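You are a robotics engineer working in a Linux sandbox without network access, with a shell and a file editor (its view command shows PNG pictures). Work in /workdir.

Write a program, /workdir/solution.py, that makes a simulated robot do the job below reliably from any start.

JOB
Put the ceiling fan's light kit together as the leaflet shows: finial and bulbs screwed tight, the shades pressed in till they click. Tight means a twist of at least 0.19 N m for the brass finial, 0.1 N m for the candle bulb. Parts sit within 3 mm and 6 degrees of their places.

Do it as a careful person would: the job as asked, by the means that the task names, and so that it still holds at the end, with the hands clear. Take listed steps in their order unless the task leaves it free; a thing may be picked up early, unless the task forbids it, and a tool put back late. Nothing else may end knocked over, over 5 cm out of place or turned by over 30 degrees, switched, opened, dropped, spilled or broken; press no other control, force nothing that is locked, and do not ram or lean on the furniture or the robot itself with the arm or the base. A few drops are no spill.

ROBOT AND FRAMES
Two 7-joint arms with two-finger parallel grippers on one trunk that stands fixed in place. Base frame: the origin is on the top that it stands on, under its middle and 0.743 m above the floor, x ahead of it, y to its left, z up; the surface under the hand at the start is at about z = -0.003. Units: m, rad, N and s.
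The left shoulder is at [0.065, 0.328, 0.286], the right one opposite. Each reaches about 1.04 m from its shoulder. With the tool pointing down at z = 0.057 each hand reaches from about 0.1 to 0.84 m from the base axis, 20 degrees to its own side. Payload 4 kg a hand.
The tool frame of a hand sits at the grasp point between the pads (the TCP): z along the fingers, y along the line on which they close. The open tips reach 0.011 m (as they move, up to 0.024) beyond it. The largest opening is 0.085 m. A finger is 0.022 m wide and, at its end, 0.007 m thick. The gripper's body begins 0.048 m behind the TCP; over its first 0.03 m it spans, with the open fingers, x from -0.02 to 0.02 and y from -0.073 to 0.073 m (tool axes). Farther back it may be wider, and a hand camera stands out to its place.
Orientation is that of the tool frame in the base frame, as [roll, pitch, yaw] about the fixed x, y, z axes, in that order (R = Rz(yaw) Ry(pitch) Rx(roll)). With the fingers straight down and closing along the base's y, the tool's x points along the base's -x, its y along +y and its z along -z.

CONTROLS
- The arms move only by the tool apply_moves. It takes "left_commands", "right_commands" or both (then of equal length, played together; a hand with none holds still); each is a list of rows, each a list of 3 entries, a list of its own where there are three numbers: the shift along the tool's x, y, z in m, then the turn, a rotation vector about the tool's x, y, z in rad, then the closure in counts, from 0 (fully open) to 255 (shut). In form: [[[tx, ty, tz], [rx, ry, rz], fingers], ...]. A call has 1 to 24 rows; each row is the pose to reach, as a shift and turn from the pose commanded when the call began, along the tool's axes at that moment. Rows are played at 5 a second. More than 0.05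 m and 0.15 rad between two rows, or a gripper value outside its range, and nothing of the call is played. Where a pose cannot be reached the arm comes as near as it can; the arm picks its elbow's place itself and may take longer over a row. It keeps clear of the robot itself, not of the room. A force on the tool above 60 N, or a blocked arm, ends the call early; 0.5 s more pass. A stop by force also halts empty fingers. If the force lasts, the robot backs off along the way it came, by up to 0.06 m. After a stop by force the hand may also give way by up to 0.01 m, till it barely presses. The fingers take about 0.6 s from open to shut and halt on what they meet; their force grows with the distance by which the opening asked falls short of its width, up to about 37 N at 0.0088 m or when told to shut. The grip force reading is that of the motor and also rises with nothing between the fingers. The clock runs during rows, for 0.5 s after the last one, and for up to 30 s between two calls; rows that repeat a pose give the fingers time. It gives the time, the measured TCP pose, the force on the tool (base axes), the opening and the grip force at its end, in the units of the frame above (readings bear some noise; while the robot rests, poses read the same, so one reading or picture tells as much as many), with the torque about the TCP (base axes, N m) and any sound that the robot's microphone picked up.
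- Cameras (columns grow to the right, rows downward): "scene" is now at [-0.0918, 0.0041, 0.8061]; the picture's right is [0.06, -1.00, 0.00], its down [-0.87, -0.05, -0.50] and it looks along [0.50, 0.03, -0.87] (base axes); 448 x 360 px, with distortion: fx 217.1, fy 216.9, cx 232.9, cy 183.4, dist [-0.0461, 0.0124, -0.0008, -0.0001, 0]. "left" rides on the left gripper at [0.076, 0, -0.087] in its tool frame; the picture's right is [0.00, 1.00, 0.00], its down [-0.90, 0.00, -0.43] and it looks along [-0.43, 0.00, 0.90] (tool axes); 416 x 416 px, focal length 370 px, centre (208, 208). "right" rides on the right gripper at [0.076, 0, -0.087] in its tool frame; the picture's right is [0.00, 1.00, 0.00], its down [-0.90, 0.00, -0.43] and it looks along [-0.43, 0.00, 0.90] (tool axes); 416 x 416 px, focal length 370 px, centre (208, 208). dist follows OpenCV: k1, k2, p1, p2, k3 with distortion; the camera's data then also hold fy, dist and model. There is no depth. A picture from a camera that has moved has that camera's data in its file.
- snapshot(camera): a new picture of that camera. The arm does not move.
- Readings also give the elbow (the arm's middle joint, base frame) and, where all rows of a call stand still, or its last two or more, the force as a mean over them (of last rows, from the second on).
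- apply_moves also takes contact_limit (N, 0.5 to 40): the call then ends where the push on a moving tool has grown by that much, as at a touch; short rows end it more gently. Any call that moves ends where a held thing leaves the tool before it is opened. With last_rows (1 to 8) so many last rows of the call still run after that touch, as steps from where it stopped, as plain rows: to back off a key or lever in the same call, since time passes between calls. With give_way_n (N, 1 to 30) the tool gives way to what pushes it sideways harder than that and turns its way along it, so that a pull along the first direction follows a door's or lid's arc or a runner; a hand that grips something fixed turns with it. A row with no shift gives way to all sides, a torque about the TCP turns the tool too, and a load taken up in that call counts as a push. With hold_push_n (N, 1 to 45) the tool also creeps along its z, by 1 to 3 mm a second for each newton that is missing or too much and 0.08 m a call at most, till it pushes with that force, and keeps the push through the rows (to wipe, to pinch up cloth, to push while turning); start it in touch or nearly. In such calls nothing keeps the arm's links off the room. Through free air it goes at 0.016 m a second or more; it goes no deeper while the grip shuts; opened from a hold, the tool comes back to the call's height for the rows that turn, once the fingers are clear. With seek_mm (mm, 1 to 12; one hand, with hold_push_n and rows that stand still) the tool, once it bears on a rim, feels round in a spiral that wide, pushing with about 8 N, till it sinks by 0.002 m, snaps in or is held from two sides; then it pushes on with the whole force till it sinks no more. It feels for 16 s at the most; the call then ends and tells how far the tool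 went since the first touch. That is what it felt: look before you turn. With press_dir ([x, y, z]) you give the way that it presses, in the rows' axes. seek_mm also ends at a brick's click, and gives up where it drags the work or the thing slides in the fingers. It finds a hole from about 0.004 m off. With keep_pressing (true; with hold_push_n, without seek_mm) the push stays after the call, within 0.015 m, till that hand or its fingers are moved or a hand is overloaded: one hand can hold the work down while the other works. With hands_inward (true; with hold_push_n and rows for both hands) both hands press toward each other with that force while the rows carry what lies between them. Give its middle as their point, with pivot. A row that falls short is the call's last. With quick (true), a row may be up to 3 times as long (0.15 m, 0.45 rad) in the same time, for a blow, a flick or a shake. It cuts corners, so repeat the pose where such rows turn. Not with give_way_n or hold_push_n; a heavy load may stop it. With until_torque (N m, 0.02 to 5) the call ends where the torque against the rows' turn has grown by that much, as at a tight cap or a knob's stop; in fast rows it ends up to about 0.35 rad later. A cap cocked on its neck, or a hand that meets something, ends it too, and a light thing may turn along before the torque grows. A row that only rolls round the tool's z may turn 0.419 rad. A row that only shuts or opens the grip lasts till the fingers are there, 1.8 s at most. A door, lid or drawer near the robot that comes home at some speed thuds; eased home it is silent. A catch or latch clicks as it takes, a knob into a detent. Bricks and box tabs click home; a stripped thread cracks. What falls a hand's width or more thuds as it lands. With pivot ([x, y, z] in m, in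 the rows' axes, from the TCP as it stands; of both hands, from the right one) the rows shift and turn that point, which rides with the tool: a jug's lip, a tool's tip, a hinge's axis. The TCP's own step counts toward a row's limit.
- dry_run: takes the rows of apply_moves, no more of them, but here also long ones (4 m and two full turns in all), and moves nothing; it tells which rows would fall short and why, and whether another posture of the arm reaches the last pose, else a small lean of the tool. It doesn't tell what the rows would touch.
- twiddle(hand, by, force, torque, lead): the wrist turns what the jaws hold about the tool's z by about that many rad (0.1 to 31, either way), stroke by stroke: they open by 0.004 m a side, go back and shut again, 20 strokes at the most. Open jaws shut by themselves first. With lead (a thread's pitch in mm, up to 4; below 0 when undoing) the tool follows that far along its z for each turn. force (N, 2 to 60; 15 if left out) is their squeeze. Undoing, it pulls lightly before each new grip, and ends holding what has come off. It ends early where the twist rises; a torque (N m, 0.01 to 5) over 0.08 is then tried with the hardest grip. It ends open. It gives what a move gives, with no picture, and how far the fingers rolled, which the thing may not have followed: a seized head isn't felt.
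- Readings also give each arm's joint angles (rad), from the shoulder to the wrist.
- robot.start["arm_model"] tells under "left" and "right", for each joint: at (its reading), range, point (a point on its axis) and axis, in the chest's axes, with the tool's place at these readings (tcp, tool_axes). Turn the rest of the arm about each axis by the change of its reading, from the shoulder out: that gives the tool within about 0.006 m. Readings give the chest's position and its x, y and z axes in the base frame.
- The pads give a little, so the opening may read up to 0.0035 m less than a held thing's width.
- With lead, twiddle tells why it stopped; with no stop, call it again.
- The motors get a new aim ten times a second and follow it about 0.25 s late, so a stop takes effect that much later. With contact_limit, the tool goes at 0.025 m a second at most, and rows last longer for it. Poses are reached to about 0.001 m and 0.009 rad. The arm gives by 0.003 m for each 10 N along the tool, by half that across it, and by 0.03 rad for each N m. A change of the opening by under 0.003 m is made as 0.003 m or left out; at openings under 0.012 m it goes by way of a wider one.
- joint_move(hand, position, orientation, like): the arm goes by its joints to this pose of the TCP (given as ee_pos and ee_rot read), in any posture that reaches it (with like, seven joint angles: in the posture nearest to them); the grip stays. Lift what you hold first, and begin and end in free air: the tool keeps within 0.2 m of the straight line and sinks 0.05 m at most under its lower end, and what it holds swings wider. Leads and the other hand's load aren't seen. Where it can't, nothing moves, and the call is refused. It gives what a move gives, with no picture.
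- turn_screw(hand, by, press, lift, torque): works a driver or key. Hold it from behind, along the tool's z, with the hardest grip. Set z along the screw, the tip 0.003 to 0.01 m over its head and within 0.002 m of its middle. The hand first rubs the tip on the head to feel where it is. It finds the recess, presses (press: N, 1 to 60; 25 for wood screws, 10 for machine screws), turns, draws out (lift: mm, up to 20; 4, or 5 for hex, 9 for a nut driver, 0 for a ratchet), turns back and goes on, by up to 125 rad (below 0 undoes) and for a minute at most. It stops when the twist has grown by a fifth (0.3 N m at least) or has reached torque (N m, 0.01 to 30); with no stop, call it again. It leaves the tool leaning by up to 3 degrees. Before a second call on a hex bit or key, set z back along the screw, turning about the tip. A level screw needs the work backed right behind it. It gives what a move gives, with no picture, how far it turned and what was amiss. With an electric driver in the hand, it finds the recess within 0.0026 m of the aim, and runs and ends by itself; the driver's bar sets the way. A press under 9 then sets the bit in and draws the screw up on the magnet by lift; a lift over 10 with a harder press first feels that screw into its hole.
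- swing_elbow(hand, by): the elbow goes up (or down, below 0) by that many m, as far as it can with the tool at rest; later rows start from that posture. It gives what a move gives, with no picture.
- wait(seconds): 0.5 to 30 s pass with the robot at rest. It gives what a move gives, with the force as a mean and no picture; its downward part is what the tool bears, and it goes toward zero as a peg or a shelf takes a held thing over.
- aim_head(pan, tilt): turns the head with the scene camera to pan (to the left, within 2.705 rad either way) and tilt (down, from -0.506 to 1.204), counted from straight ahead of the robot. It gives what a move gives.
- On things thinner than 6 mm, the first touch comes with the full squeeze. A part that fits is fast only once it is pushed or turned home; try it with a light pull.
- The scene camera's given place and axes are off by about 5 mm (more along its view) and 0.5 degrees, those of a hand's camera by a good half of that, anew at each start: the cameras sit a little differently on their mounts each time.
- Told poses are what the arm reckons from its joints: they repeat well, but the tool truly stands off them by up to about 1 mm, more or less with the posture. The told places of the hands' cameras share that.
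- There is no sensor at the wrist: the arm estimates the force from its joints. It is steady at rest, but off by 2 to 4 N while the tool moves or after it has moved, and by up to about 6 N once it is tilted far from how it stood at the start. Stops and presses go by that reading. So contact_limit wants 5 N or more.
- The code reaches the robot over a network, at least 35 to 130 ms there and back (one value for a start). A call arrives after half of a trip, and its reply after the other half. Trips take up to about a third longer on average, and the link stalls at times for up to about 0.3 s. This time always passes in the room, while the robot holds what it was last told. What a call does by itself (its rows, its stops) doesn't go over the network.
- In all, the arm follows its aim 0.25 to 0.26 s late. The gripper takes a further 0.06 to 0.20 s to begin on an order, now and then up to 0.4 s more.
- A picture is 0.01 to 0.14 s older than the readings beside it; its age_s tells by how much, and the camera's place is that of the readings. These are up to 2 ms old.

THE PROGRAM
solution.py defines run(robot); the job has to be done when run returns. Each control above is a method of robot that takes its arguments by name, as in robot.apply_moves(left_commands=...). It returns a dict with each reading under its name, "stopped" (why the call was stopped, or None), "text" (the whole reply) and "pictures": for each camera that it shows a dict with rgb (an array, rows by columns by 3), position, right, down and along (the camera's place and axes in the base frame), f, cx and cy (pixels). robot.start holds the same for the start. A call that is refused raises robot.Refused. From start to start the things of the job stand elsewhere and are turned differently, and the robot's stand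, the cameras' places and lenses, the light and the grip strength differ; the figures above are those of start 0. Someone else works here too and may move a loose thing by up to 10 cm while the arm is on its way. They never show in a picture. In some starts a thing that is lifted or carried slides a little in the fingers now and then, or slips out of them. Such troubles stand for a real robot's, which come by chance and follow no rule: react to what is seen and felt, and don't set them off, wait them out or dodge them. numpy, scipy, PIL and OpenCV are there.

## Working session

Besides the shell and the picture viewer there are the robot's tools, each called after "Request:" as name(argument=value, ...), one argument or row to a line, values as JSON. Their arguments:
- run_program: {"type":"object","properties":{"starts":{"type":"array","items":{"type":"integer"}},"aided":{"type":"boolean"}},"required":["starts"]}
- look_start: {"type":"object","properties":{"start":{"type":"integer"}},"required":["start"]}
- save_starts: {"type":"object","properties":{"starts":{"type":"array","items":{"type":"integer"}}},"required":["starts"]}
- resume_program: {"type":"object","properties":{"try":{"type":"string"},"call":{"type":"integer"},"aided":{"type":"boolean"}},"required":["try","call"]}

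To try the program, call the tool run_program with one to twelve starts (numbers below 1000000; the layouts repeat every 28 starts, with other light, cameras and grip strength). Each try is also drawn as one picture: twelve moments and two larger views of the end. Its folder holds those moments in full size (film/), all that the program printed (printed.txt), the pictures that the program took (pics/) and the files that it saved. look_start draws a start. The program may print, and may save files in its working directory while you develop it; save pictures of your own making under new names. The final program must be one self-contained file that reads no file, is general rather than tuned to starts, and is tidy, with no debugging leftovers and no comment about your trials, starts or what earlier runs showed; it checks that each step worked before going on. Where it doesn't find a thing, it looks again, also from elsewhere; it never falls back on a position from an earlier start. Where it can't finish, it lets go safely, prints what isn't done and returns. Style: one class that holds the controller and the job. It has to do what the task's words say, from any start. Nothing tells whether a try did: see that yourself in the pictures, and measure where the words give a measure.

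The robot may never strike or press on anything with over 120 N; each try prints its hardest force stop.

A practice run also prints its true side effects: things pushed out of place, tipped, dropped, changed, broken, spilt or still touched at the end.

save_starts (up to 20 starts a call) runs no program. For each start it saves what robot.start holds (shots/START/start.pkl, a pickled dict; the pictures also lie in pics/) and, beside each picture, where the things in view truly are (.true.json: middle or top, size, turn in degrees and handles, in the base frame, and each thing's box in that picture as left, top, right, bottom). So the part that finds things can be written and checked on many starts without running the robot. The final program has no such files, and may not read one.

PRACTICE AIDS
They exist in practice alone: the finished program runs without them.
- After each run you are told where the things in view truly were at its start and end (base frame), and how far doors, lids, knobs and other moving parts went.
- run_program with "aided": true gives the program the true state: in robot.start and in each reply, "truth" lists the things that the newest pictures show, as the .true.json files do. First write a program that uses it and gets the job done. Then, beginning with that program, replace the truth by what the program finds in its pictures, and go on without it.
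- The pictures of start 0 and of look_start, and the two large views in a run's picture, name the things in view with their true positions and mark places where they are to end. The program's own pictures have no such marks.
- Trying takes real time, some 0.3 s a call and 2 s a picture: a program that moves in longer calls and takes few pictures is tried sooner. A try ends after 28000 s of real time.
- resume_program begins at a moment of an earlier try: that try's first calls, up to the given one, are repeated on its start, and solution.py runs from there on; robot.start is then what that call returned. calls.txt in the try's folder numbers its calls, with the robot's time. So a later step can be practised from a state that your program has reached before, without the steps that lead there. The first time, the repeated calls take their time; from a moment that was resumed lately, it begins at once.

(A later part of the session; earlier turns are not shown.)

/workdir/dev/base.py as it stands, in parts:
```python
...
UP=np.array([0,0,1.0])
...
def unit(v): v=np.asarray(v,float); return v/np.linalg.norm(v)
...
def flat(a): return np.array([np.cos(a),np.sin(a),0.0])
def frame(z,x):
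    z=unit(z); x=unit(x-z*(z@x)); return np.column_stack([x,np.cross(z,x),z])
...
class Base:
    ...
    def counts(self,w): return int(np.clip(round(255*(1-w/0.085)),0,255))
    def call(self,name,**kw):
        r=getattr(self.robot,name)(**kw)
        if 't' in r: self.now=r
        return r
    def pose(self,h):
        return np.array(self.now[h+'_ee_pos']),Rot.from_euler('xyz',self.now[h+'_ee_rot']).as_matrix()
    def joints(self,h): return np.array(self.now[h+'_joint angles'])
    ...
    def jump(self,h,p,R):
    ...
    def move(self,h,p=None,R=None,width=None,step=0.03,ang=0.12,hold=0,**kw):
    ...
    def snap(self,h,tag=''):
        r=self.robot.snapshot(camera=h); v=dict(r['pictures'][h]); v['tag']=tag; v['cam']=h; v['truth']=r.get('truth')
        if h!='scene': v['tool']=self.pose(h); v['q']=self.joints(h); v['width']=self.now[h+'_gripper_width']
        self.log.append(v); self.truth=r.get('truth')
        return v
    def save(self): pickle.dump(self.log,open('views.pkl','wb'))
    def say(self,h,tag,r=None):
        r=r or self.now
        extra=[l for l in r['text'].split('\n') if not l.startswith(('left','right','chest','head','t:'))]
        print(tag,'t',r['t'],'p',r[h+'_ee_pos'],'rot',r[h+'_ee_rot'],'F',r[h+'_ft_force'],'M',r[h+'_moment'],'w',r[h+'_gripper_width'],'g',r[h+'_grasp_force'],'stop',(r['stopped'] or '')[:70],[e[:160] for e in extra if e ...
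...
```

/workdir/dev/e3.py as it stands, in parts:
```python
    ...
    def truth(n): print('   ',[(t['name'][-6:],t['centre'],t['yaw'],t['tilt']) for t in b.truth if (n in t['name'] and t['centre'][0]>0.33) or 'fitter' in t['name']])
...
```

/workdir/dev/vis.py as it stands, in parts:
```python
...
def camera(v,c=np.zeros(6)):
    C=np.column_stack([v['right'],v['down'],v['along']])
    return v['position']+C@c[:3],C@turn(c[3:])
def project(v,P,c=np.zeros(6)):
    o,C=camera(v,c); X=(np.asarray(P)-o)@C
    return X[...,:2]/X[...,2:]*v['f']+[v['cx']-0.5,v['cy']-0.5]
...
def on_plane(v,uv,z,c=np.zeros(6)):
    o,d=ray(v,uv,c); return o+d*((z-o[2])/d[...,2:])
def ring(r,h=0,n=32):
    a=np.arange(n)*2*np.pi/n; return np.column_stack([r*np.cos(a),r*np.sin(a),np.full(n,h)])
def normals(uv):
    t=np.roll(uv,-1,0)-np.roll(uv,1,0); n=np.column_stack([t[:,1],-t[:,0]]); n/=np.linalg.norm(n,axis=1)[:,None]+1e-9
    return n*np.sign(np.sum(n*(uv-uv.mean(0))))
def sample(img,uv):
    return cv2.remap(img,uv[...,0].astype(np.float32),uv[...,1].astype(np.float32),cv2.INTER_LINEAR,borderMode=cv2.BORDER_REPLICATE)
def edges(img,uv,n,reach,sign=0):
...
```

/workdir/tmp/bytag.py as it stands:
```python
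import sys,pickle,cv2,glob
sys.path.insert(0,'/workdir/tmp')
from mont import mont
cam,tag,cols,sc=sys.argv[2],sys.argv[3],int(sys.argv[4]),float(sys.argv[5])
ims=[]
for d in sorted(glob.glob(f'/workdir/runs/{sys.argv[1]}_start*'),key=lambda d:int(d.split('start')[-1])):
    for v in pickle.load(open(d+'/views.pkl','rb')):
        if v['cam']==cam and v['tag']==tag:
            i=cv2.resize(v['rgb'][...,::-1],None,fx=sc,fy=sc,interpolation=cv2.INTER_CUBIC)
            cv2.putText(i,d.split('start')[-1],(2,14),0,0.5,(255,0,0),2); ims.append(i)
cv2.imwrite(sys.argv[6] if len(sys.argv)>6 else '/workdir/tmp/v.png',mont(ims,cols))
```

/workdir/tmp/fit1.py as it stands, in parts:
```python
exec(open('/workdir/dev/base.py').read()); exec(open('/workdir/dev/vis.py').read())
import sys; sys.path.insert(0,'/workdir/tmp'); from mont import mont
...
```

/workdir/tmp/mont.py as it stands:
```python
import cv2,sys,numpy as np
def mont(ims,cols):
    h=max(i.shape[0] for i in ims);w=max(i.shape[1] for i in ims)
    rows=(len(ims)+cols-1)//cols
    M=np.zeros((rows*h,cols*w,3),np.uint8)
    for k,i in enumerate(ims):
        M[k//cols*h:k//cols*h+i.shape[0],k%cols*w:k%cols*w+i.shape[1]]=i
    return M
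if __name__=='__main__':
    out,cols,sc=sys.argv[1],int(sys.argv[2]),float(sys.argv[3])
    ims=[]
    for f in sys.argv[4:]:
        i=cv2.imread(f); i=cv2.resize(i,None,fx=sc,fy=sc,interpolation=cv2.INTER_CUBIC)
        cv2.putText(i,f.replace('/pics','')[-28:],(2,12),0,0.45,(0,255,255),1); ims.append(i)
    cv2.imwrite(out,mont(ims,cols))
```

View /workdir/tmp/a.png

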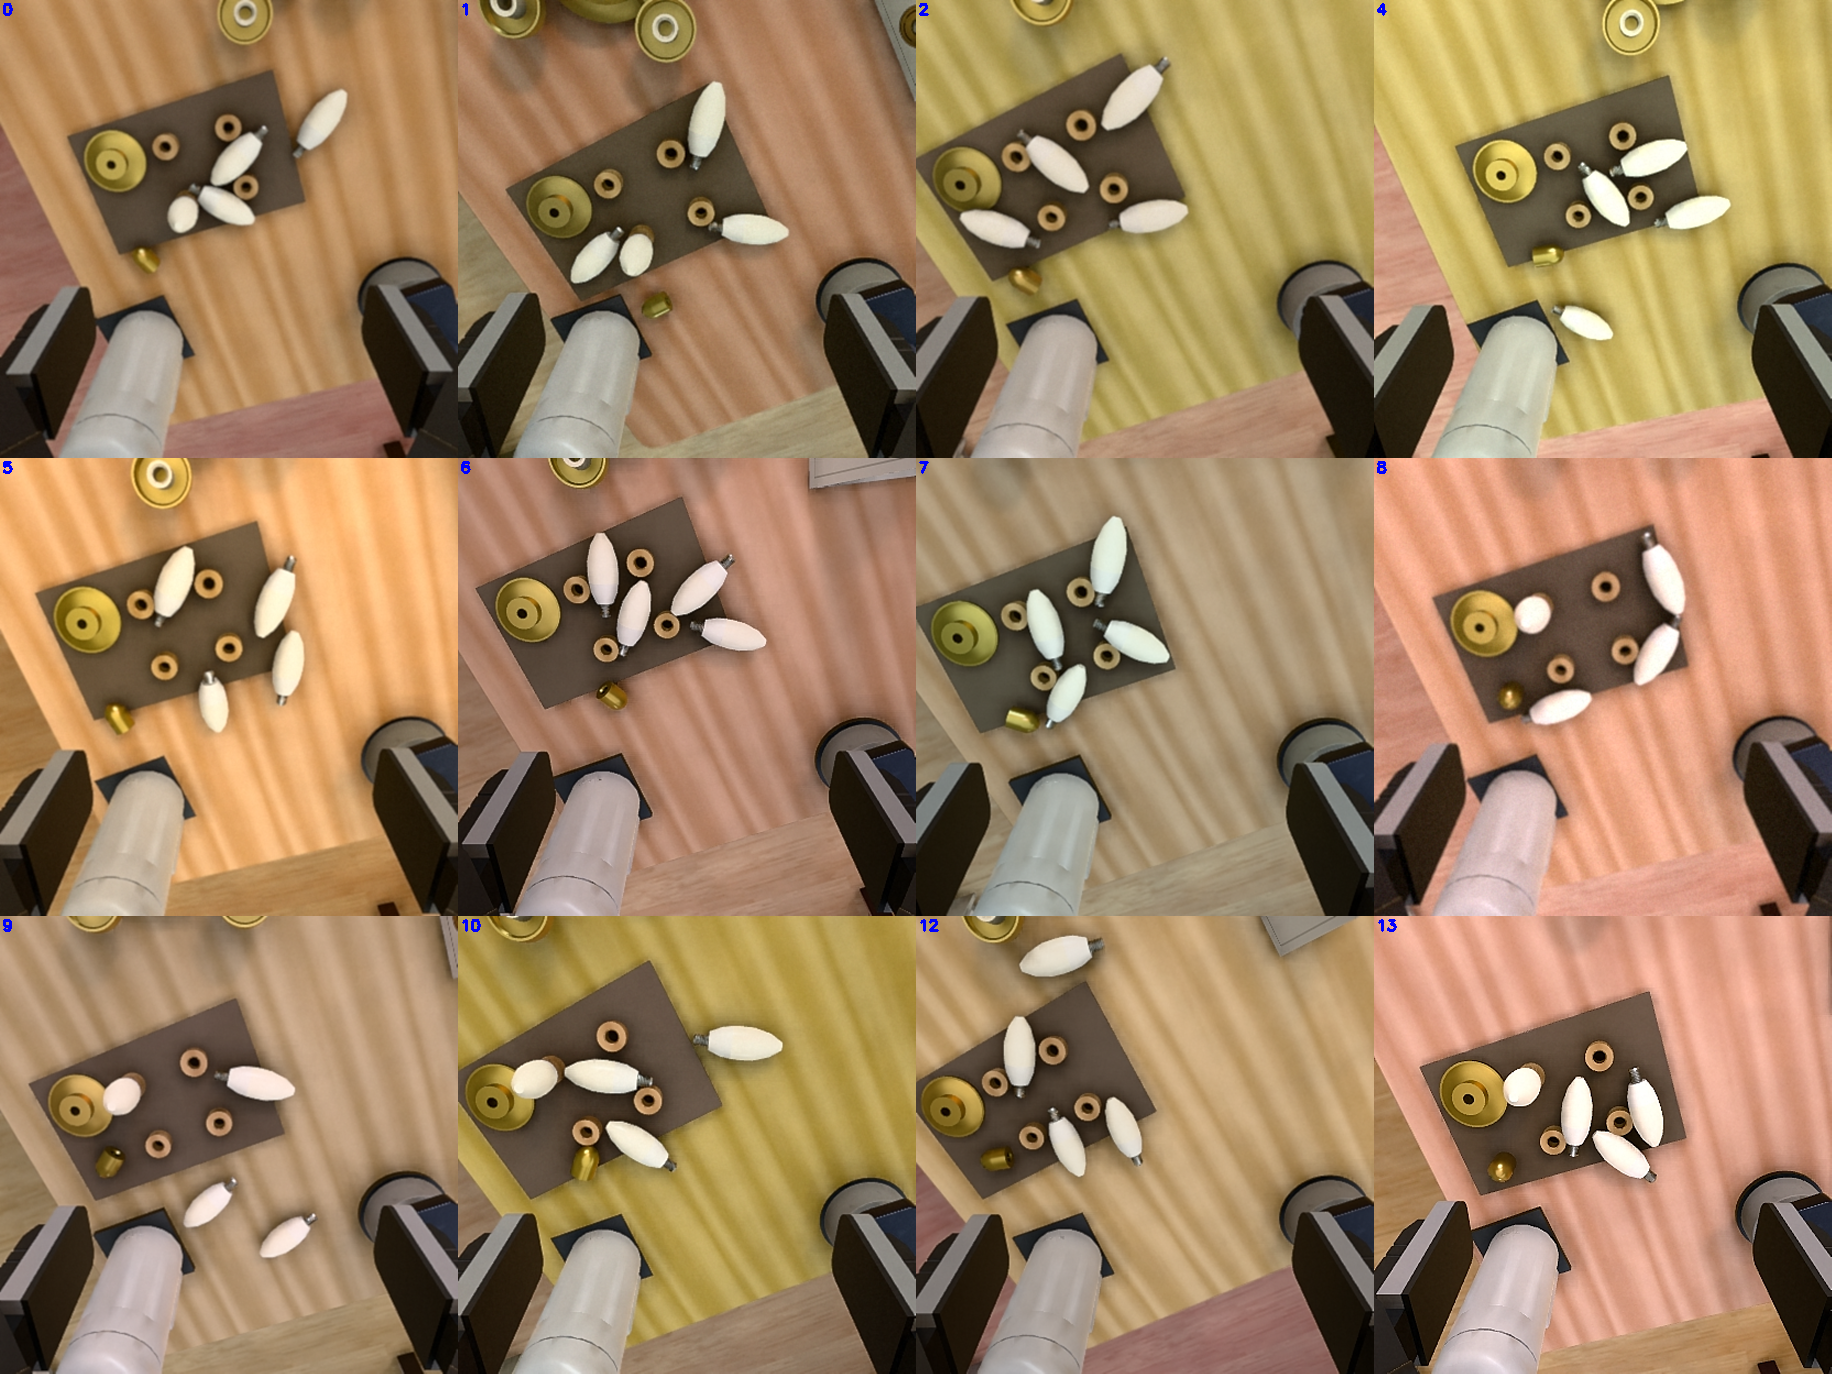

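View /workdir/tmp/b.png

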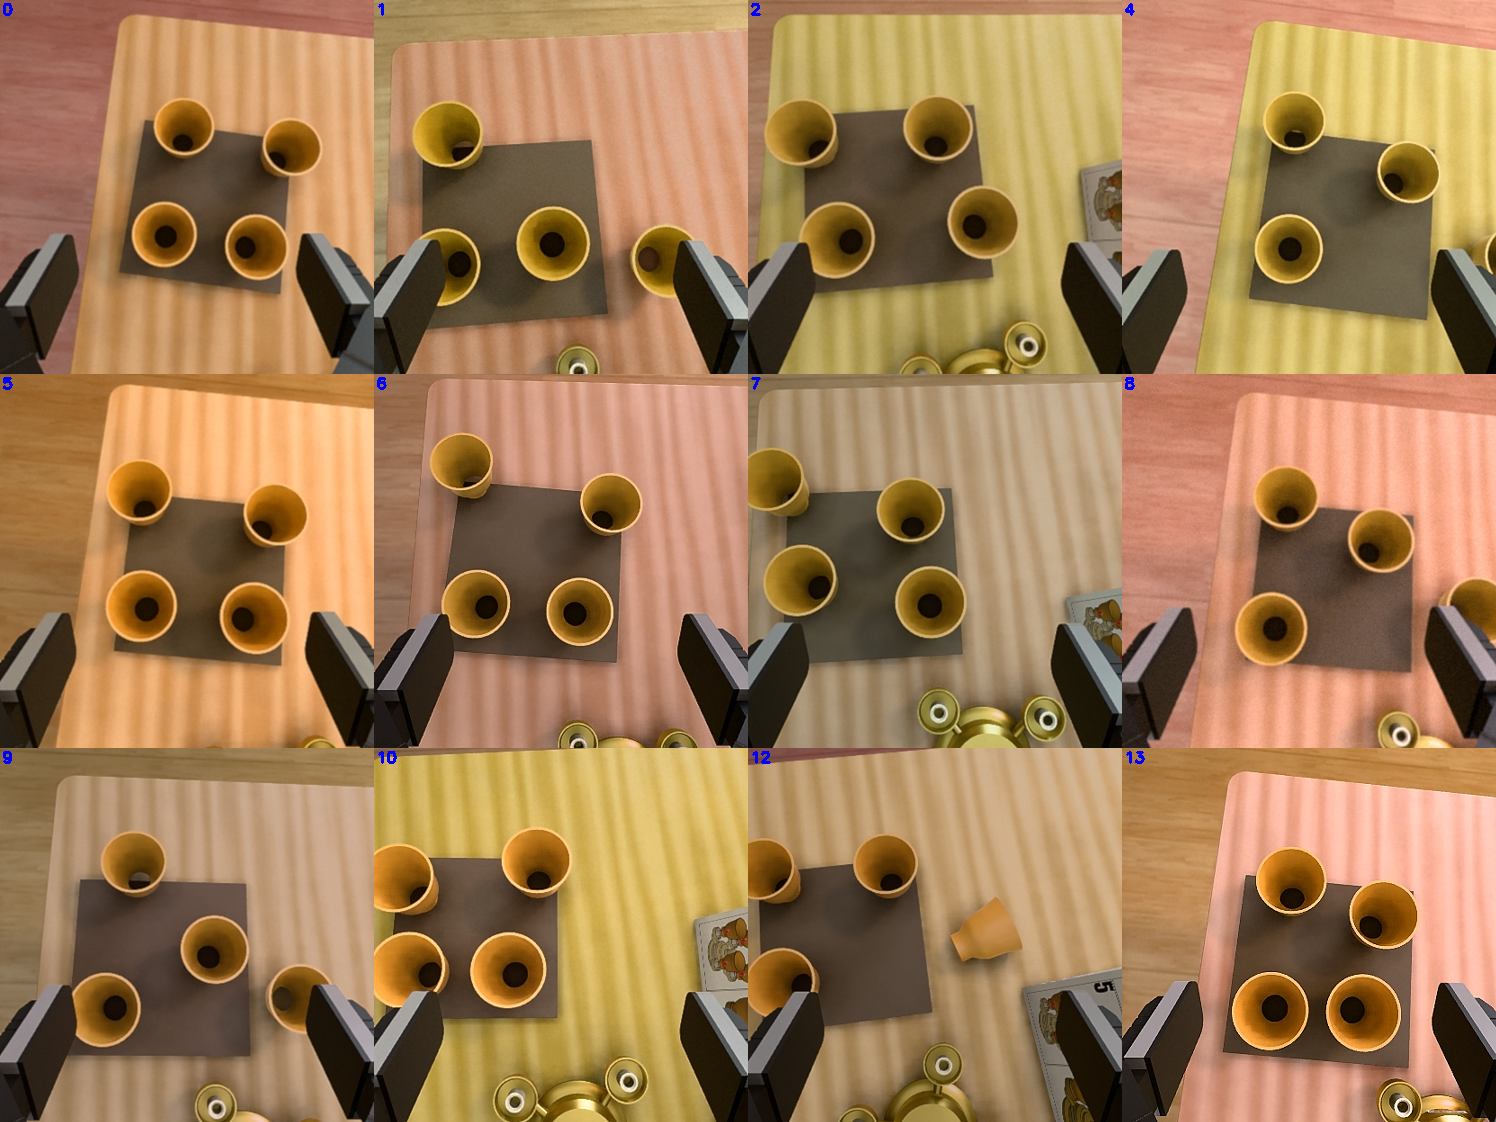

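```bash
cd /workdir
cat > tmp/cal8.py <<'E'
exec(open('/workdir/dev/base.py').read()); exec(open('/workdir/dev/vis.py').read())
import json
out={}
for st in [0,1,2,4,5,6,7,8,9,10,12,13]:
    A=pickle.load(open(f'/workdir/runs/008_start{st}/views.pkl','rb'))
    T=json.load(open(f'/workdir/shots/{st}/pics/000_scene.true.json'))['things'][0]
    s=T['size'][0]/0.185; z0=T['foot_top_z'][0]
    for cam in ('left','right'):
        V=[v for v in A if v['cam']==cam and (v['tag'].startswith('fit') or v['tag']=='mid')]
        for v in V: v['img']=cv2.GaussianBlur(v['rgb'].astype(np.float32),(0,0),0.7); v['blue']=np.ascontiguousarray(v['img'][...,2])
        x=np.r_[T['centre'][:2],z0,np.radians(T['yaw']+45),s,np.zeros(6)]
        def pts(x,stage):
            out=[]; o=x[:3]; s=x[4]
            for k in range(4):
                c=o+s*0.0942*flat(x[3]+k*np.pi/2)
                out.append((c+s*ring(0.0108,0.064),'blue',1))
            if stage: out.append((o+s*ring(0.0442,0.048,64),'img',0))
            return out
        for it,reach in enumerate([9,6,4,3,2,2,1.5]):
            stage=it>=4; obs=[]
            for v in V:
                TT=[];N=[];W=[]
                for P,ch,sg in pts(x,stage):
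                    uv=project(v,P,x[5:]); n=normals(uv); off,g=edges(v[ch],uv,n,reach,sg)
                    TT.append(uv+off[:,None]*n);N.append(n);W.append((g>4)*(1 if ch=='blue' else 0.5))
                obs.append((np.vstack(TT),np.vstack(N),np.concatenate(W)))
            def res(y):
                P=np.vstack([p[0] for p in pts(y,stage)])
                return np.concatenate([np.sum((project(v,P,y[5:])-TT)*N,1)*W for v,(TT,N,W) in zip(V,obs)]+[y[5:8]/0.003,y[8:]/0.005])
            r=least_squares(res,x,loss='cauchy',f_scale=max(0.3,reach/6),x_scale='jac'); x=r.x
        print(st,cam,len(V),np.round((x[:3]-np.r_[T['centre'][:2],z0])*1e3,1),'s %.3f %.3f'%(x[4],s),np.round(x[5:]*1e3,1),'%.2f'%np.median(np.abs(r.fun)))
        out[st,cam]=x
pickle.dump(out,open('/workdir/tmp/cal8.pkl','wb'))
E
python3 tmp/cal8.py; python3 - <<'E'
import pickle,cv2,sys
sys.path.insert(0,'/workdir/tmp'); from mont import mont
ims=[]
for st,tag,cam in [(0,'shadeside','left'),(13,'shadeside','left'),(12,'shade','left'),(5,'shade','left'),(0,'bulb','right'),(10,'bulb','right'),(7,'finial','right'),(9,'finial','right')]:
    for v in pickle.load(open(f'/workdir/runs/008_start{st}/views.pkl','rb')):
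        if v['tag']==tag and v['cam']==cam: ims.append(cv2.resize(v['rgb'][108:308,108:308,::-1],None,fx=2.4,fy=2.4,interpolation=cv2.INTER_CUBIC))
cv2.imwrite('/workdir/tmp/v.png',mont(ims,4))
E
```

```text
0 left 4 [-0.2 -0.7 -1. ] s 0.939 0.941 [ 0.4  0.5 -4.4 -6.   1.2  9.5] 0.12
0 right 3 [-0.  -0.4  2.2] s 0.928 0.941 [-2.5 -1.2  0.1 -0.3 -2.6 -0.2] 0.10
1 left 4 [ 0.2  0.5 -0. ] s 1.037 1.038 [ 1.   0.1 -0.3 -2.6 -2.6 -1.1] 0.09
1 right 3 [ 0.3 -0.3  0.4] s 1.022 1.038 [ 0.4  2.5 -0.2  1.9 -2.5 -0.7] 0.11
2 left 4 [-0.4  0.3 -0.3] s 1.024 1.027 [-1.5  1.1  9.2  1.8  1.5  0.9] 0.10
2 right 3 [-0.4  0.4 -2. ] s 1.048 1.027 [-1.2  2.3  0.6 -1.2 -0.6 -0.3] 0.12
4 left 4 [-0.2  0.7  0.4] s 0.951 0.951 [ 0.3 -0.7  7.2  2.2 -2.3 -0.2] 0.09
4 right 3 [ 0.3 -0.1  1.1] s 0.972 0.951 [-2.6 -1.  -9.2  0.2 -4.9  0.2] 0.08
5 left 4 [-0.1  1.   0.5] s 0.999 1.000 [-0.6  2.2 -0.2  5.8 -2.9  5.8] 0.12
5 right 3 [-1.3 -0.3  0.3] s 0.987 1.000 [-1.  -2.7  0.8  0.   0.7  0.5] 0.12
6 left 4 [-1.4 -0.3 -0.2] s 0.979 0.984 [-2.4 -0.5 -1.1 -0.8  3.4 -0.7] 0.11
6 right 3 [-0.5  0.4  2.7] s 0.965 0.984 [-1.3  0.3 -0.5 -1.5  0.7 -0. ] 0.15
7 left 4 [-0.5  0.3  0.2] s 1.018 1.022 [ 2.1 -1.2  7.8  1.5 -4.4  0.5] 0.10
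7 right 3 [-1.3  0.3 -0.1] s 1.026 1.022 [-0.6  3.3 -0.   0.6  0.3  1. ] 0.14
8 left 4 [-0.5  0.5 -0.1] s 1.008 1.005 [-1.4  3.1 -1.3  2.4  3.6 -0.7] 0.14
8 right 3 [ 0.3 -0.3 -0.5] s 1.001 1.005 [ 1.   0.5  0.4  4.7  7.8 -0.5] 0.12
9 left 4 [0.1 0.3 0.2] s 1.012 1.016 [-2.4  0.7  1.4 -2.2  4.1 -0.7] 0.10
9 right 3 [ 0.  -0.3  0.7] s 1.012 1.016 [-0.9 -0.4  0.   4.2 -2.2  0.1] 0.13
10 left 4 [-0.1  0.3  0.3] s 1.049 1.049 [ 0.2  0.4  4.1  0.6 -1.   3.2] 0.11
10 right 3 [-0.7  0.6  2.1] s 1.033 1.049 [-0.8  0.5  8.1 -0.1 -0.8  0.3] 0.16
12 left 4 [0.4 0.1 1.3] s 0.975 0.978 [-1.   0.2  1.9  0.3 -5.1 13.7] 0.11
12 right 1 [ 2.8  0.1 15. ] s 0.936 0.978 [-0.   0.   0.   0.7  3.1  0.1] 0.11
13 left 4 [1.4 0.3 1.5] s 1.059 1.059 [-3.1  2.7 -0.3 -4.7 -1.8 -9. ] 0.13
13 right 3 [ 0.3  1.2 -2.1] s 1.073 1.059 [ 1.6 -1.9  0.2  2.3  5.7 -0.3] 0.14
```

View /workdir/tmp/v.png

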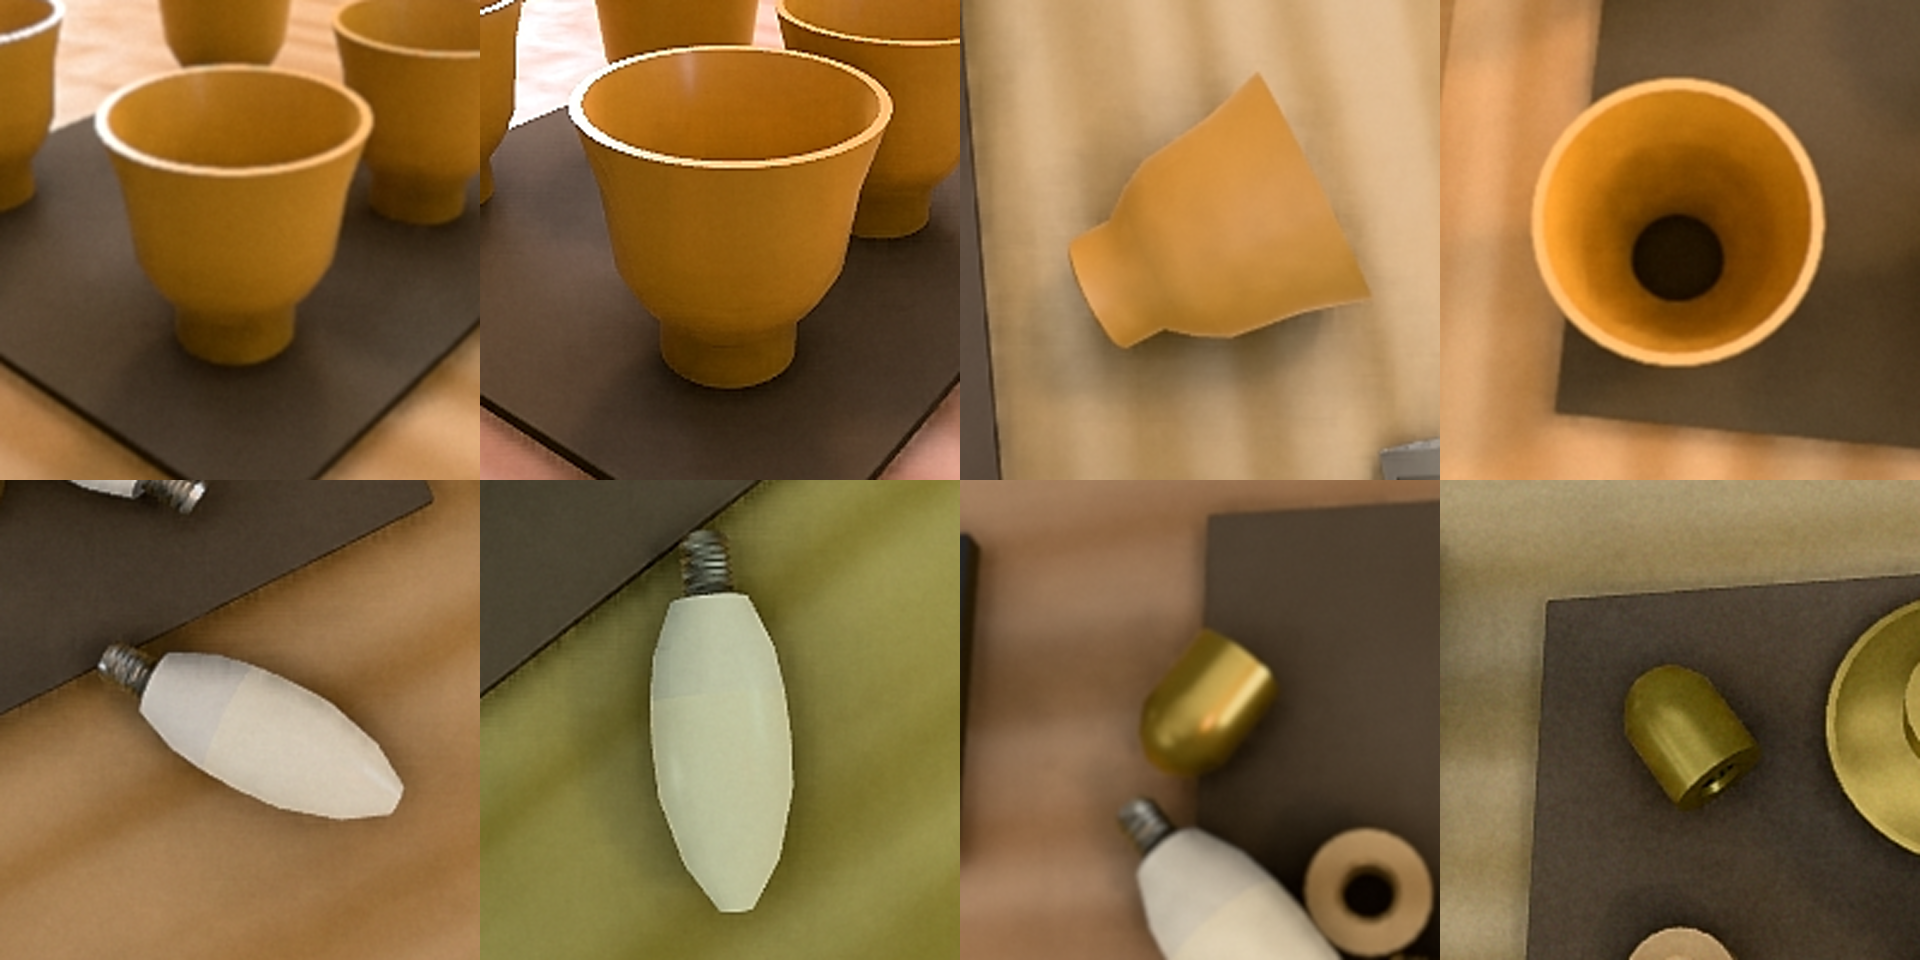

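```bash
cd /workdir; cat > tmp/prof.py <<'E'
exec(open('/workdir/dev/base.py').read()); exec(open('/workdir/dev/vis.py').read())
import sys; sys.path.insert(0,'/workdir/tmp'); from mont import mont
import json
CAL=pickle.load(open('/workdir/tmp/cal8.pkl','rb'))
def side(st,cam,tag,name,axis,H,W,pick,k=12):
    v=[v for v in pickle.load(open(f'/workdir/runs/008_start{st}/views.pkl','rb')) if v['cam']==cam and v['tag']==tag][0]
    TT=json.load(open(f'/workdir/shots/{st}/pics/000_scene.true.json'))['things']; s=TT[0]['size'][0]/0.185
    T=sorted([t for t in TT if name in t['name']],key=pick)[0]; c=np.array(T['centre']); cal=CAL[st,cam][5:]
    tl=np.radians(T['tilt'])
    if axis is not None:
        a,b=on_plane(v,np.array(axis)/2.4+108,c[2],cal); d=unit(b-a); ax=d*np.sin(tl)+UP*np.cos(tl)
    else: ax=UP
    o,_=camera(v,cal); e=unit(np.cross(ax,c-o))
    hh,rr=np.meshgrid(np.arange(-4,H+4,1/k)/1000,np.arange(-W,W,1/k)/1000)
    P=c+s*((hh[...,None]-H/2000)*ax+rr[...,None]*e)
    im=sample(v['rgb'][...,::-1].copy(),project(v,P,cal))
    for h in range(0,H+1,5): cv2.line(im,((h+4)*k,0),((h+4)*k,2*W*k),(255,0,0) if h%10==0 else (255,200,150),1); cv2.putText(im,str(h),((h+4)*k,12),0,0.45,(0,0,255),1)
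    for r in range(-W//5*5,W,5): cv2.line(im,(0,(r+W)*k),(9999,(r+W)*k),(255,0,0) if r%10==0 else (255,200,150),1); cv2.putText(im,str(r),(0,(r+W)*k),0,0.45,(0,0,255),1)
    return im
a=side(12,'left','shade','shade',[(137,302),(355,185)],84,48,lambda t:-t['tilt'],9)
b=side(10,'right','bulb','candle',[(223,55),(256,430)],86,20,lambda t:t['centre'][1],10)
c=side(7,'right','finial','finial',[(283,175),(200,280)],35,18,lambda t:0,12)
M=np.zeros((880,1790,3),np.uint8); M[:a.shape[0],:a.shape[1]]=a; M[:b.shape[0],840:840+b.shape[1]]=b; M[420:420+c.shape[0],840:840+c.shape[1]]=c
cv2.imwrite('/workdir/tmp/v.png',M)
E
python3 tmp/prof.py
```

```text
(no output)
```

View /workdir/tmp/v.png

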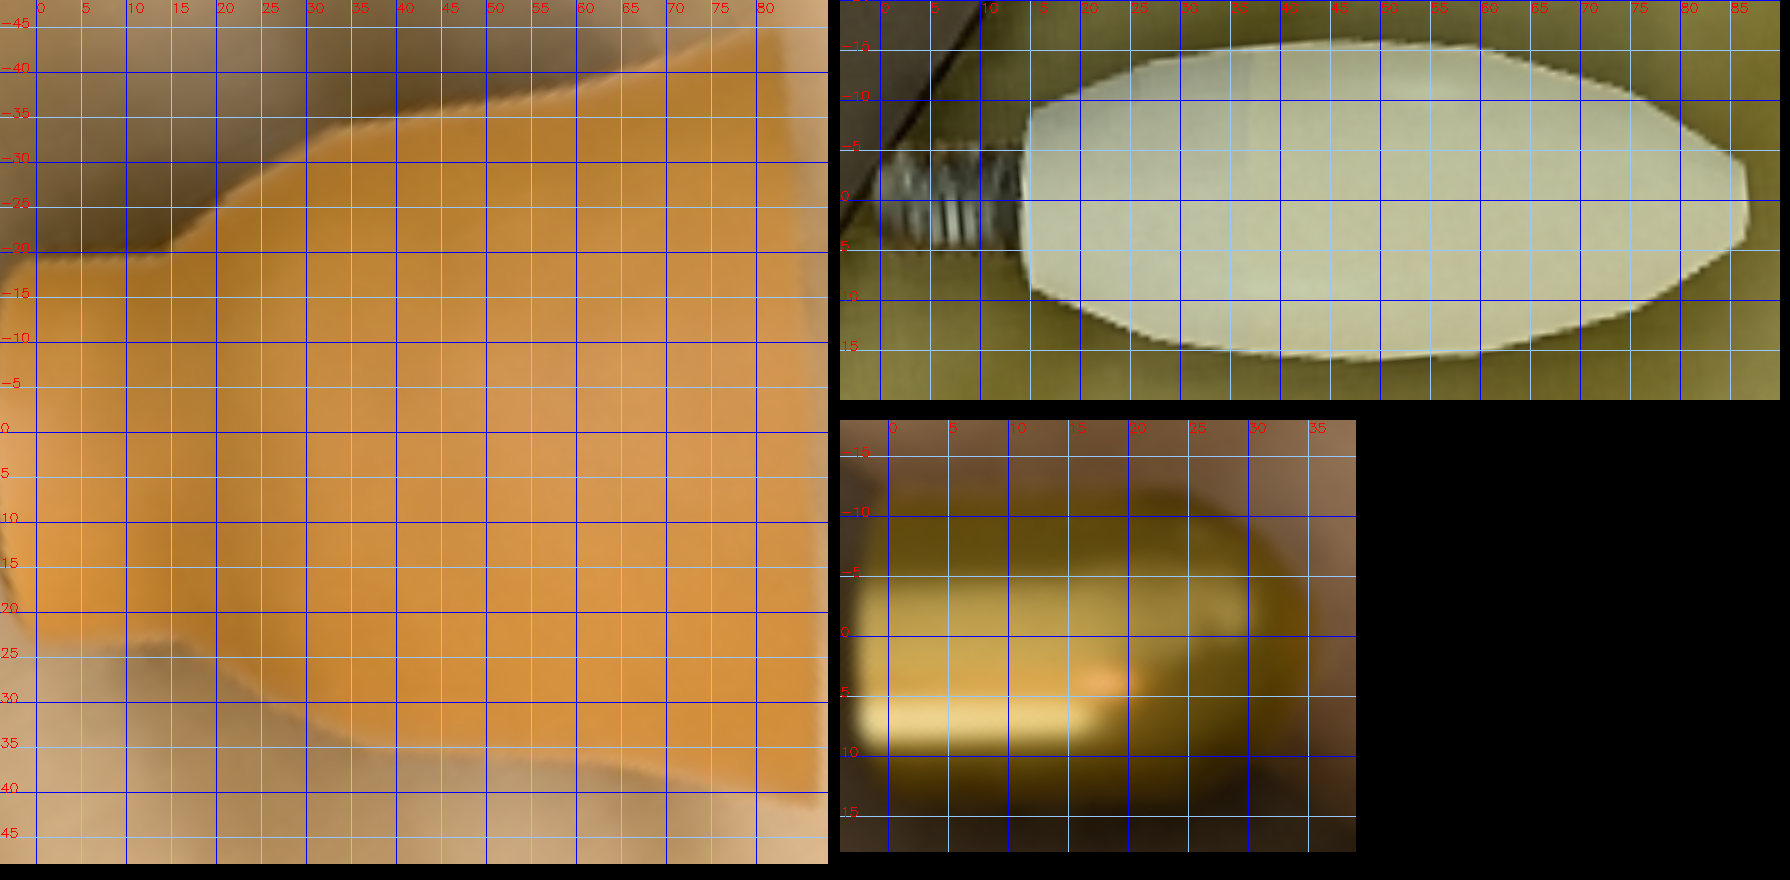

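```bash
cd /workdir
cat > dev/e5.py <<'E'
def lean(tilt,az,side=1):
    z=-UP*np.cos(tilt)+flat(az)*np.sin(tilt)
    return frame(z,side*flat(az)*np.cos(tilt)+side*UP*np.sin(tilt))
def run(robot):
    b=Base(robot); h='right'
    F=np.array([0.4664,0.049,-0.002]); s=0.984
    sock=[F+0.0927*flat(-1.93+k*np.pi/2) for k in range(4)]
    for g in ('left','right'):
        p,R=b.pose(g); b.move(g,[p[0],p[1],0.40])
    b.jump('left',np.array([0.45,0.5,0.3]),frame(-UP,flat(0)))
    R=frame(-UP,flat(0.9))
    def pick(xy,z,w):
        b.jump(h,np.r_[xy,0.2],R); b.move(h,np.r_[xy,z+0.05],R,w+0.014); b.move(h,np.r_[xy,z],R,contact_limit=10)
        b.move(h,width=0,hold=2); b.move(h,np.r_[xy,0.22],R)
    def truth(n):
        b.snap('scene'); print('   ',[(t['name'][-6:],t['centre'],t['yaw'],t['tilt']) for t in b.truth if (n in t['name'] and t['centre'][0]>0.33) or 'fitter' in t['name']])
    def put(xy,z0,z1,w):
        b.move(h,np.r_[xy,0.22],R); b.move(h,np.r_[xy,z0+0.003],R); b.move(h,np.r_[xy,z0],R)
        b.move(h,np.r_[xy,z1],R,step=0.004,contact_limit=6); b.say(h,'down'); b.move(h,width=w,hold=2); b.move(h,np.r_[xy,0.22],R)
    pick([0.282,0.291],0.041,0.034); put(F[:2],0.122,0.078,0.05)
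    pick([0.199,0.291],0.036,0.026); put(F[:2],0.122,0.095,0.04)
    pick([0.281,0.226],0.068,0.032); put(sock[2][:2],0.135,0.11,0.045); truth('candle')
    # hold the cup
    Rh=lean(np.radians(60),0.3); c=sock[3]+[0,0,0.050]; p=c-0.012*Rh[:,2]+[0,0,0.004]
    b.move(h,width=0.075); b.jump(h,p-0.05*Rh[:,2]+[0,0,0.08],Rh); b.move(h,p-0.04*Rh[:,2],Rh); b.move(h,p,Rh,contact_limit=8); b.say(h,'at cup')
    b.move(h,width=0,hold=2); b.say(h,'holding'); truth('finial'); b.snap(h,'hold')
    h='left'
    R=frame(-UP,flat(1.9)); b.move(h,width=0.04); b.jump(h,np.r_[F[:2],0.2],R); print(b.joints(h))
    b.move(h,np.r_[F[:2],0.107],R,contact_limit=8); b.say(h,'at finial'); b.snap(h,'at finial')
    b.save()
E
cat dev/base.py dev/e5.py > solution.py
```

```text
(no output)
```

Request:
run_program(
  starts=[3],
  aided=true,
)

```text
start 3: the program ran to its end; ended at 111 s after 48 calls; force stops 0; side effects: fanlight body is still touched; picture: runs/009_start3/film.png
truly, at the start (base frame, m): fan light fitter middle [0.467, 0.048, 0.039], turned -155.0 degrees; brass centre cover middle [0.282, 0.291, 0.015], turned 180.0 degrees; brass finial middle [0.199, 0.291, 0.021], turned 180.0 degrees; candle bulb middle [0.281, 0.226, 0.047], turned 180.0 degrees; candle bulb middle [0.143, 0.091, 0.014], turned 99.0 degrees; candle bulb middle [0.079, 0.186, 0.014], turned -51.0 degrees; candle bulb middle [0.229, 0.117, 0.019], turned 60.0 degrees; amber tulip shade middle [0.894, 0.22, 0.045], turned -124.0 degrees; amber tulip shade middle [0.753, 0.205, 0.045], turned 103.0 degrees; amber tulip shade middle [0.814, 0.054, 0.045], turned 166.0 degrees; amber tulip shade middle [0.69, 0.069, 0.045], turned -141.0 degrees; fan light leaflet middle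 [0.542, -0.239, 0.131], turned 162.0 degrees; bulb board middle [0.246, 0.212, 0.009], turned 180.0 degrees; shade board middle [0.766, 0.133, 0.001], turned 166.0 degrees
truly, at the end (base frame, m): fan light fitter middle [0.466, 0.048, 0.039], turned -156.0 degrees; brass centre cover middle [0.465, 0.049, 0.056], turned 179.0 degrees; brass finial middle [0.466, 0.048, 0.093], turned -174.0 degrees; candle bulb middle [0.499, 0.135, 0.095], turned 177.0 degrees; candle bulb middle [0.143, 0.09, 0.014], turned 99.0 degrees; candle bulb middle [0.079, 0.186, 0.014], turned -51.0 degrees; candle bulb middle [0.228, 0.115, 0.019], turned 60.0 degrees; amber tulip shade middle [0.894, 0.22, 0.045], turned -124.0 degrees; amber tulip shade middle [0.753, 0.205, 0.045], turned 103.0 degrees; amber tulip shade middle [0.69, 0.069, 0.045], turned -141.0 degrees; bulb board middle [0.246, 0.211, 0.009], turned 180.0 degrees; fan light leaflet middle [0.542, -0.239, 0.131], turned 162.0 degrees; shade board middle [0.766, 0.133, 0.001], turned 166.0 degrees
down t 37.5 p [0.4663, 0.0489, 0.0818] rot [3.142, 0.0, 0.904] F [0.2, -0.2, -1.3] M [-0.04, 0.06, 0.06] w 0.0333 g 92.4 stop stopped in row 12 (right hand): the force on the tool changed by as mu 
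down t 58.3 p [0.4667, 0.0494, 0.11] rot [-3.141, 0.0, 0.902] F [-0.8, 1.5, 0.6] M [-0.2, -0.12, -0.05] w 0.0252 g 92.5 stop stopped in row 6 (right hand): the force on the tool changed by as muc 
down t 77.0 p [0.4991, 0.1349, 0.1219] rot [-3.138, -0.003, 0.902] F [-3.0, -0.6, -1.2] M [0.21, -0.4, -0.01] w 0.0313 g 92.6 stop stopped in row 6 (right hand): the force on the tool changed by as muc 
    [('fitter', [0.467, 0.048, 0.039], -155.0, 0), ('e bulb', [0.499, 0.135, 0.095], 177.0, 0)]
at cup t 93.9 p [0.3703, 0.0783, 0.0571] rot [-3.138, -1.047, 0.302] F [-1.8, 0.5, -2.2] M [-0.1, -0.17, -0.38] w 0.0751 g 0.0 stop  
holding t 95.7 p [0.3696, 0.0789, 0.0578] rot [3.129, -1.047, 0.314] F [-2.6, -2.1, -0.9] M [0.46, -0.08, -0.33] w 0.0513 g 91.9 stop  
    [('fitter', [0.467, 0.049, 0.039], -156.0, 0)]
[ 0.642  0.532  0.061  1.497 -0.031  1.117 -2.475]
at finial t 110.6 p [0.4659, 0.0491, 0.1072] rot [-3.14, 0.003, 1.899] F [0.3, -0.6, 2.2] M [0.24, 0.04, -0.04] w 0.0405 g 0.1 stop
```

```bash
cd /workdir; cat > dev/e6.py <<'E'
def run(robot):
    b=Base(robot); h='left'
    def truth(n):
        b.snap('right'); return [(t['centre'],t['yaw'],t['tilt']) for t in b.truth if (n in t['name'] and t['centre'][0]>0.33) or 'fitter' in t['name']]
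    def roll(a,dz,w=None,step=0.4,**kw):
        if w is not None: b.closure[h]=b.counts(w)
        n=int(np.ceil(abs(a)/step)); 
        return b.call('apply_moves',left_commands=[[[0,0,dz*k/n],[0,0,a*k/n],b.closure[h]] for k in range(1,n+1)],**kw)
    def brief(tag,ex=''):
        r=b.now; print(tag,'t',r['t'],'z',r['left_ee_pos'],'j7',r['left_joint angles'][6],'F',r['left_ft_force'],'Mz',r['left_moment'][2],'R',r['right_ft_force'][:2],r['right_moment'][2],(r['stopped'] or '')[15:75],r.get('sound',''),[l for l in r['text'].split('\n')[20:] if not l.startswith(('chest','head','stopped','left','right'))] or '',ex)
    for k in range(9):
        b.move(h,width=0,hold=2); j0=b.joints(h)[6]
        if k==0: brief('grip')
        r=roll(5.0,0.0015*5/6.283,step=0.25,until_torque=0.15); a=b.joints(h)[6]-j0
        brief('turn',truth('finial'))
        if r['stopped'] and a<4.5: break
        b.move(h,width=0.036,hold=1); roll(-a,0)
    b.save()
E
cat dev/base.py dev/e6.py > solution.py
```

```text
(no output)
```

Request:
resume_program(
  try="runs/009_start3",
  call=48,
  aided=true,
)

```text
start 3: the program ran to its end; ended at 116 s after 3 calls; force stops 0; side effects: fanlight body is still touched; fanlight finial is still touched; picture: runs/010_start3/film.png
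truly, at the start (base frame, m): fan light fitter middle [0.467, 0.048, 0.039], turned -155.0 degrees; brass centre cover middle [0.282, 0.291, 0.015], turned 180.0 degrees; brass finial middle [0.199, 0.291, 0.021], turned 180.0 degrees; candle bulb middle [0.281, 0.226, 0.047], turned 180.0 degrees; candle bulb middle [0.143, 0.091, 0.014], turned 99.0 degrees; candle bulb middle [0.079, 0.186, 0.014], turned -51.0 degrees; candle bulb middle [0.229, 0.117, 0.019], turned 60.0 degrees; amber tulip shade middle [0.894, 0.22, 0.045], turned -124.0 degrees; amber tulip shade middle [0.753, 0.205, 0.045], turned 103.0 degrees; amber tulip shade middle [0.814, 0.054, 0.045], turned 166.0 degrees; amber tulip shade middle [0.69, 0.069, 0.045], turned -141.0 degrees; fan light leaflet middle [0.542, -0.239, 0.131], turned 162.0 degrees; bulb board middle [0.246, 0.212, 0.009], turned 180.0 degrees; shade board middle [0.766, 0.133, 0.001], turned 166.0 degrees
truly, at the end (base frame, m): fan light fitter middle [0.466, 0.048, 0.039], turned -156.0 degrees; brass centre cover middle [0.465, 0.048, 0.056], turned 180.0 degrees; brass finial middle [0.466, 0.048, 0.093], turned 92.0 degrees; candle bulb middle [0.499, 0.135, 0.095], turned 177.0 degrees; candle bulb middle [0.143, 0.09, 0.014], turned 99.0 degrees; candle bulb middle [0.079, 0.186, 0.014], turned -51.0 degrees; candle bulb middle [0.228, 0.115, 0.019], turned 60.0 degrees; amber tulip shade middle [0.894, 0.22, 0.045], turned -124.0 degrees; amber tulip shade middle [0.753, 0.205, 0.045], turned 103.0 degrees; bulb board middle [0.246, 0.211, 0.009], turned 180.0 degrees; fan light leaflet middle [0.542, -0.239, 0.131], turned 162.0 degrees; shade board middle [0.766, 0.133, 0.001], turned 166.0 degrees
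grip t 112.3 z [0.4658, 0.0486, 0.1075] j7 -2.471 F [0.8, -0.8, 2.8] Mz -0.02 R [-3.5, -1.1] -0.33    
turn t 115.4 z [0.4658, 0.0484, 0.107] j7 -1.159 F [0.3, 0.2, 2.5] Mz -0.09 R [-2.1, -0.6] -0.5 8 (left hand): the torque grew by the amount asked; the comm   [([0.466, 0.048, 0.039], -156.0, 0), ([0.466, 0.048, 0.093], 92.0, 0)]
```

```bash
cd /workdir; python3 - <<'E'
s=open('dev/e6.py').read()
a=s.index("    for k in range(9):")
s=s[:a]+'''    for k in range(8):
        b.move(h,width=0,hold=2); j0=b.joints(h)[6]; L=[b.now['left_moment'][2]]; RR=[]
        n=5 if k<5 else 12
        for i in range(n):
            r=roll(5/n,0.0015*5/n/6.283,step=0.25); L.append(r['left_moment'][2]); RR.append(r['right_moment'][2])
            if r.get('sound'): print('SOUND',r['sound'])
            if k>=6: print('    ',truth('finial'),r['left_moment'][2],r['left_ft_force'],r['right_ee_pos'],r['right_ee_rot'][2],r['left_gripper_width'])
        a=b.joints(h)[6]-j0
        print(k,L,RR[-1],r['left_ee_pos'],r['left_ft_force'],truth('finial'))
        if abs(L[-1])>0.4: break
        b.move(h,width=0.036,hold=1); roll(-a,0)
    b.save()
'''
open('dev/e6.py','w').write(s)
E
cat dev/base.py dev/e6.py > solution.py
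```

```text
(no output)
```

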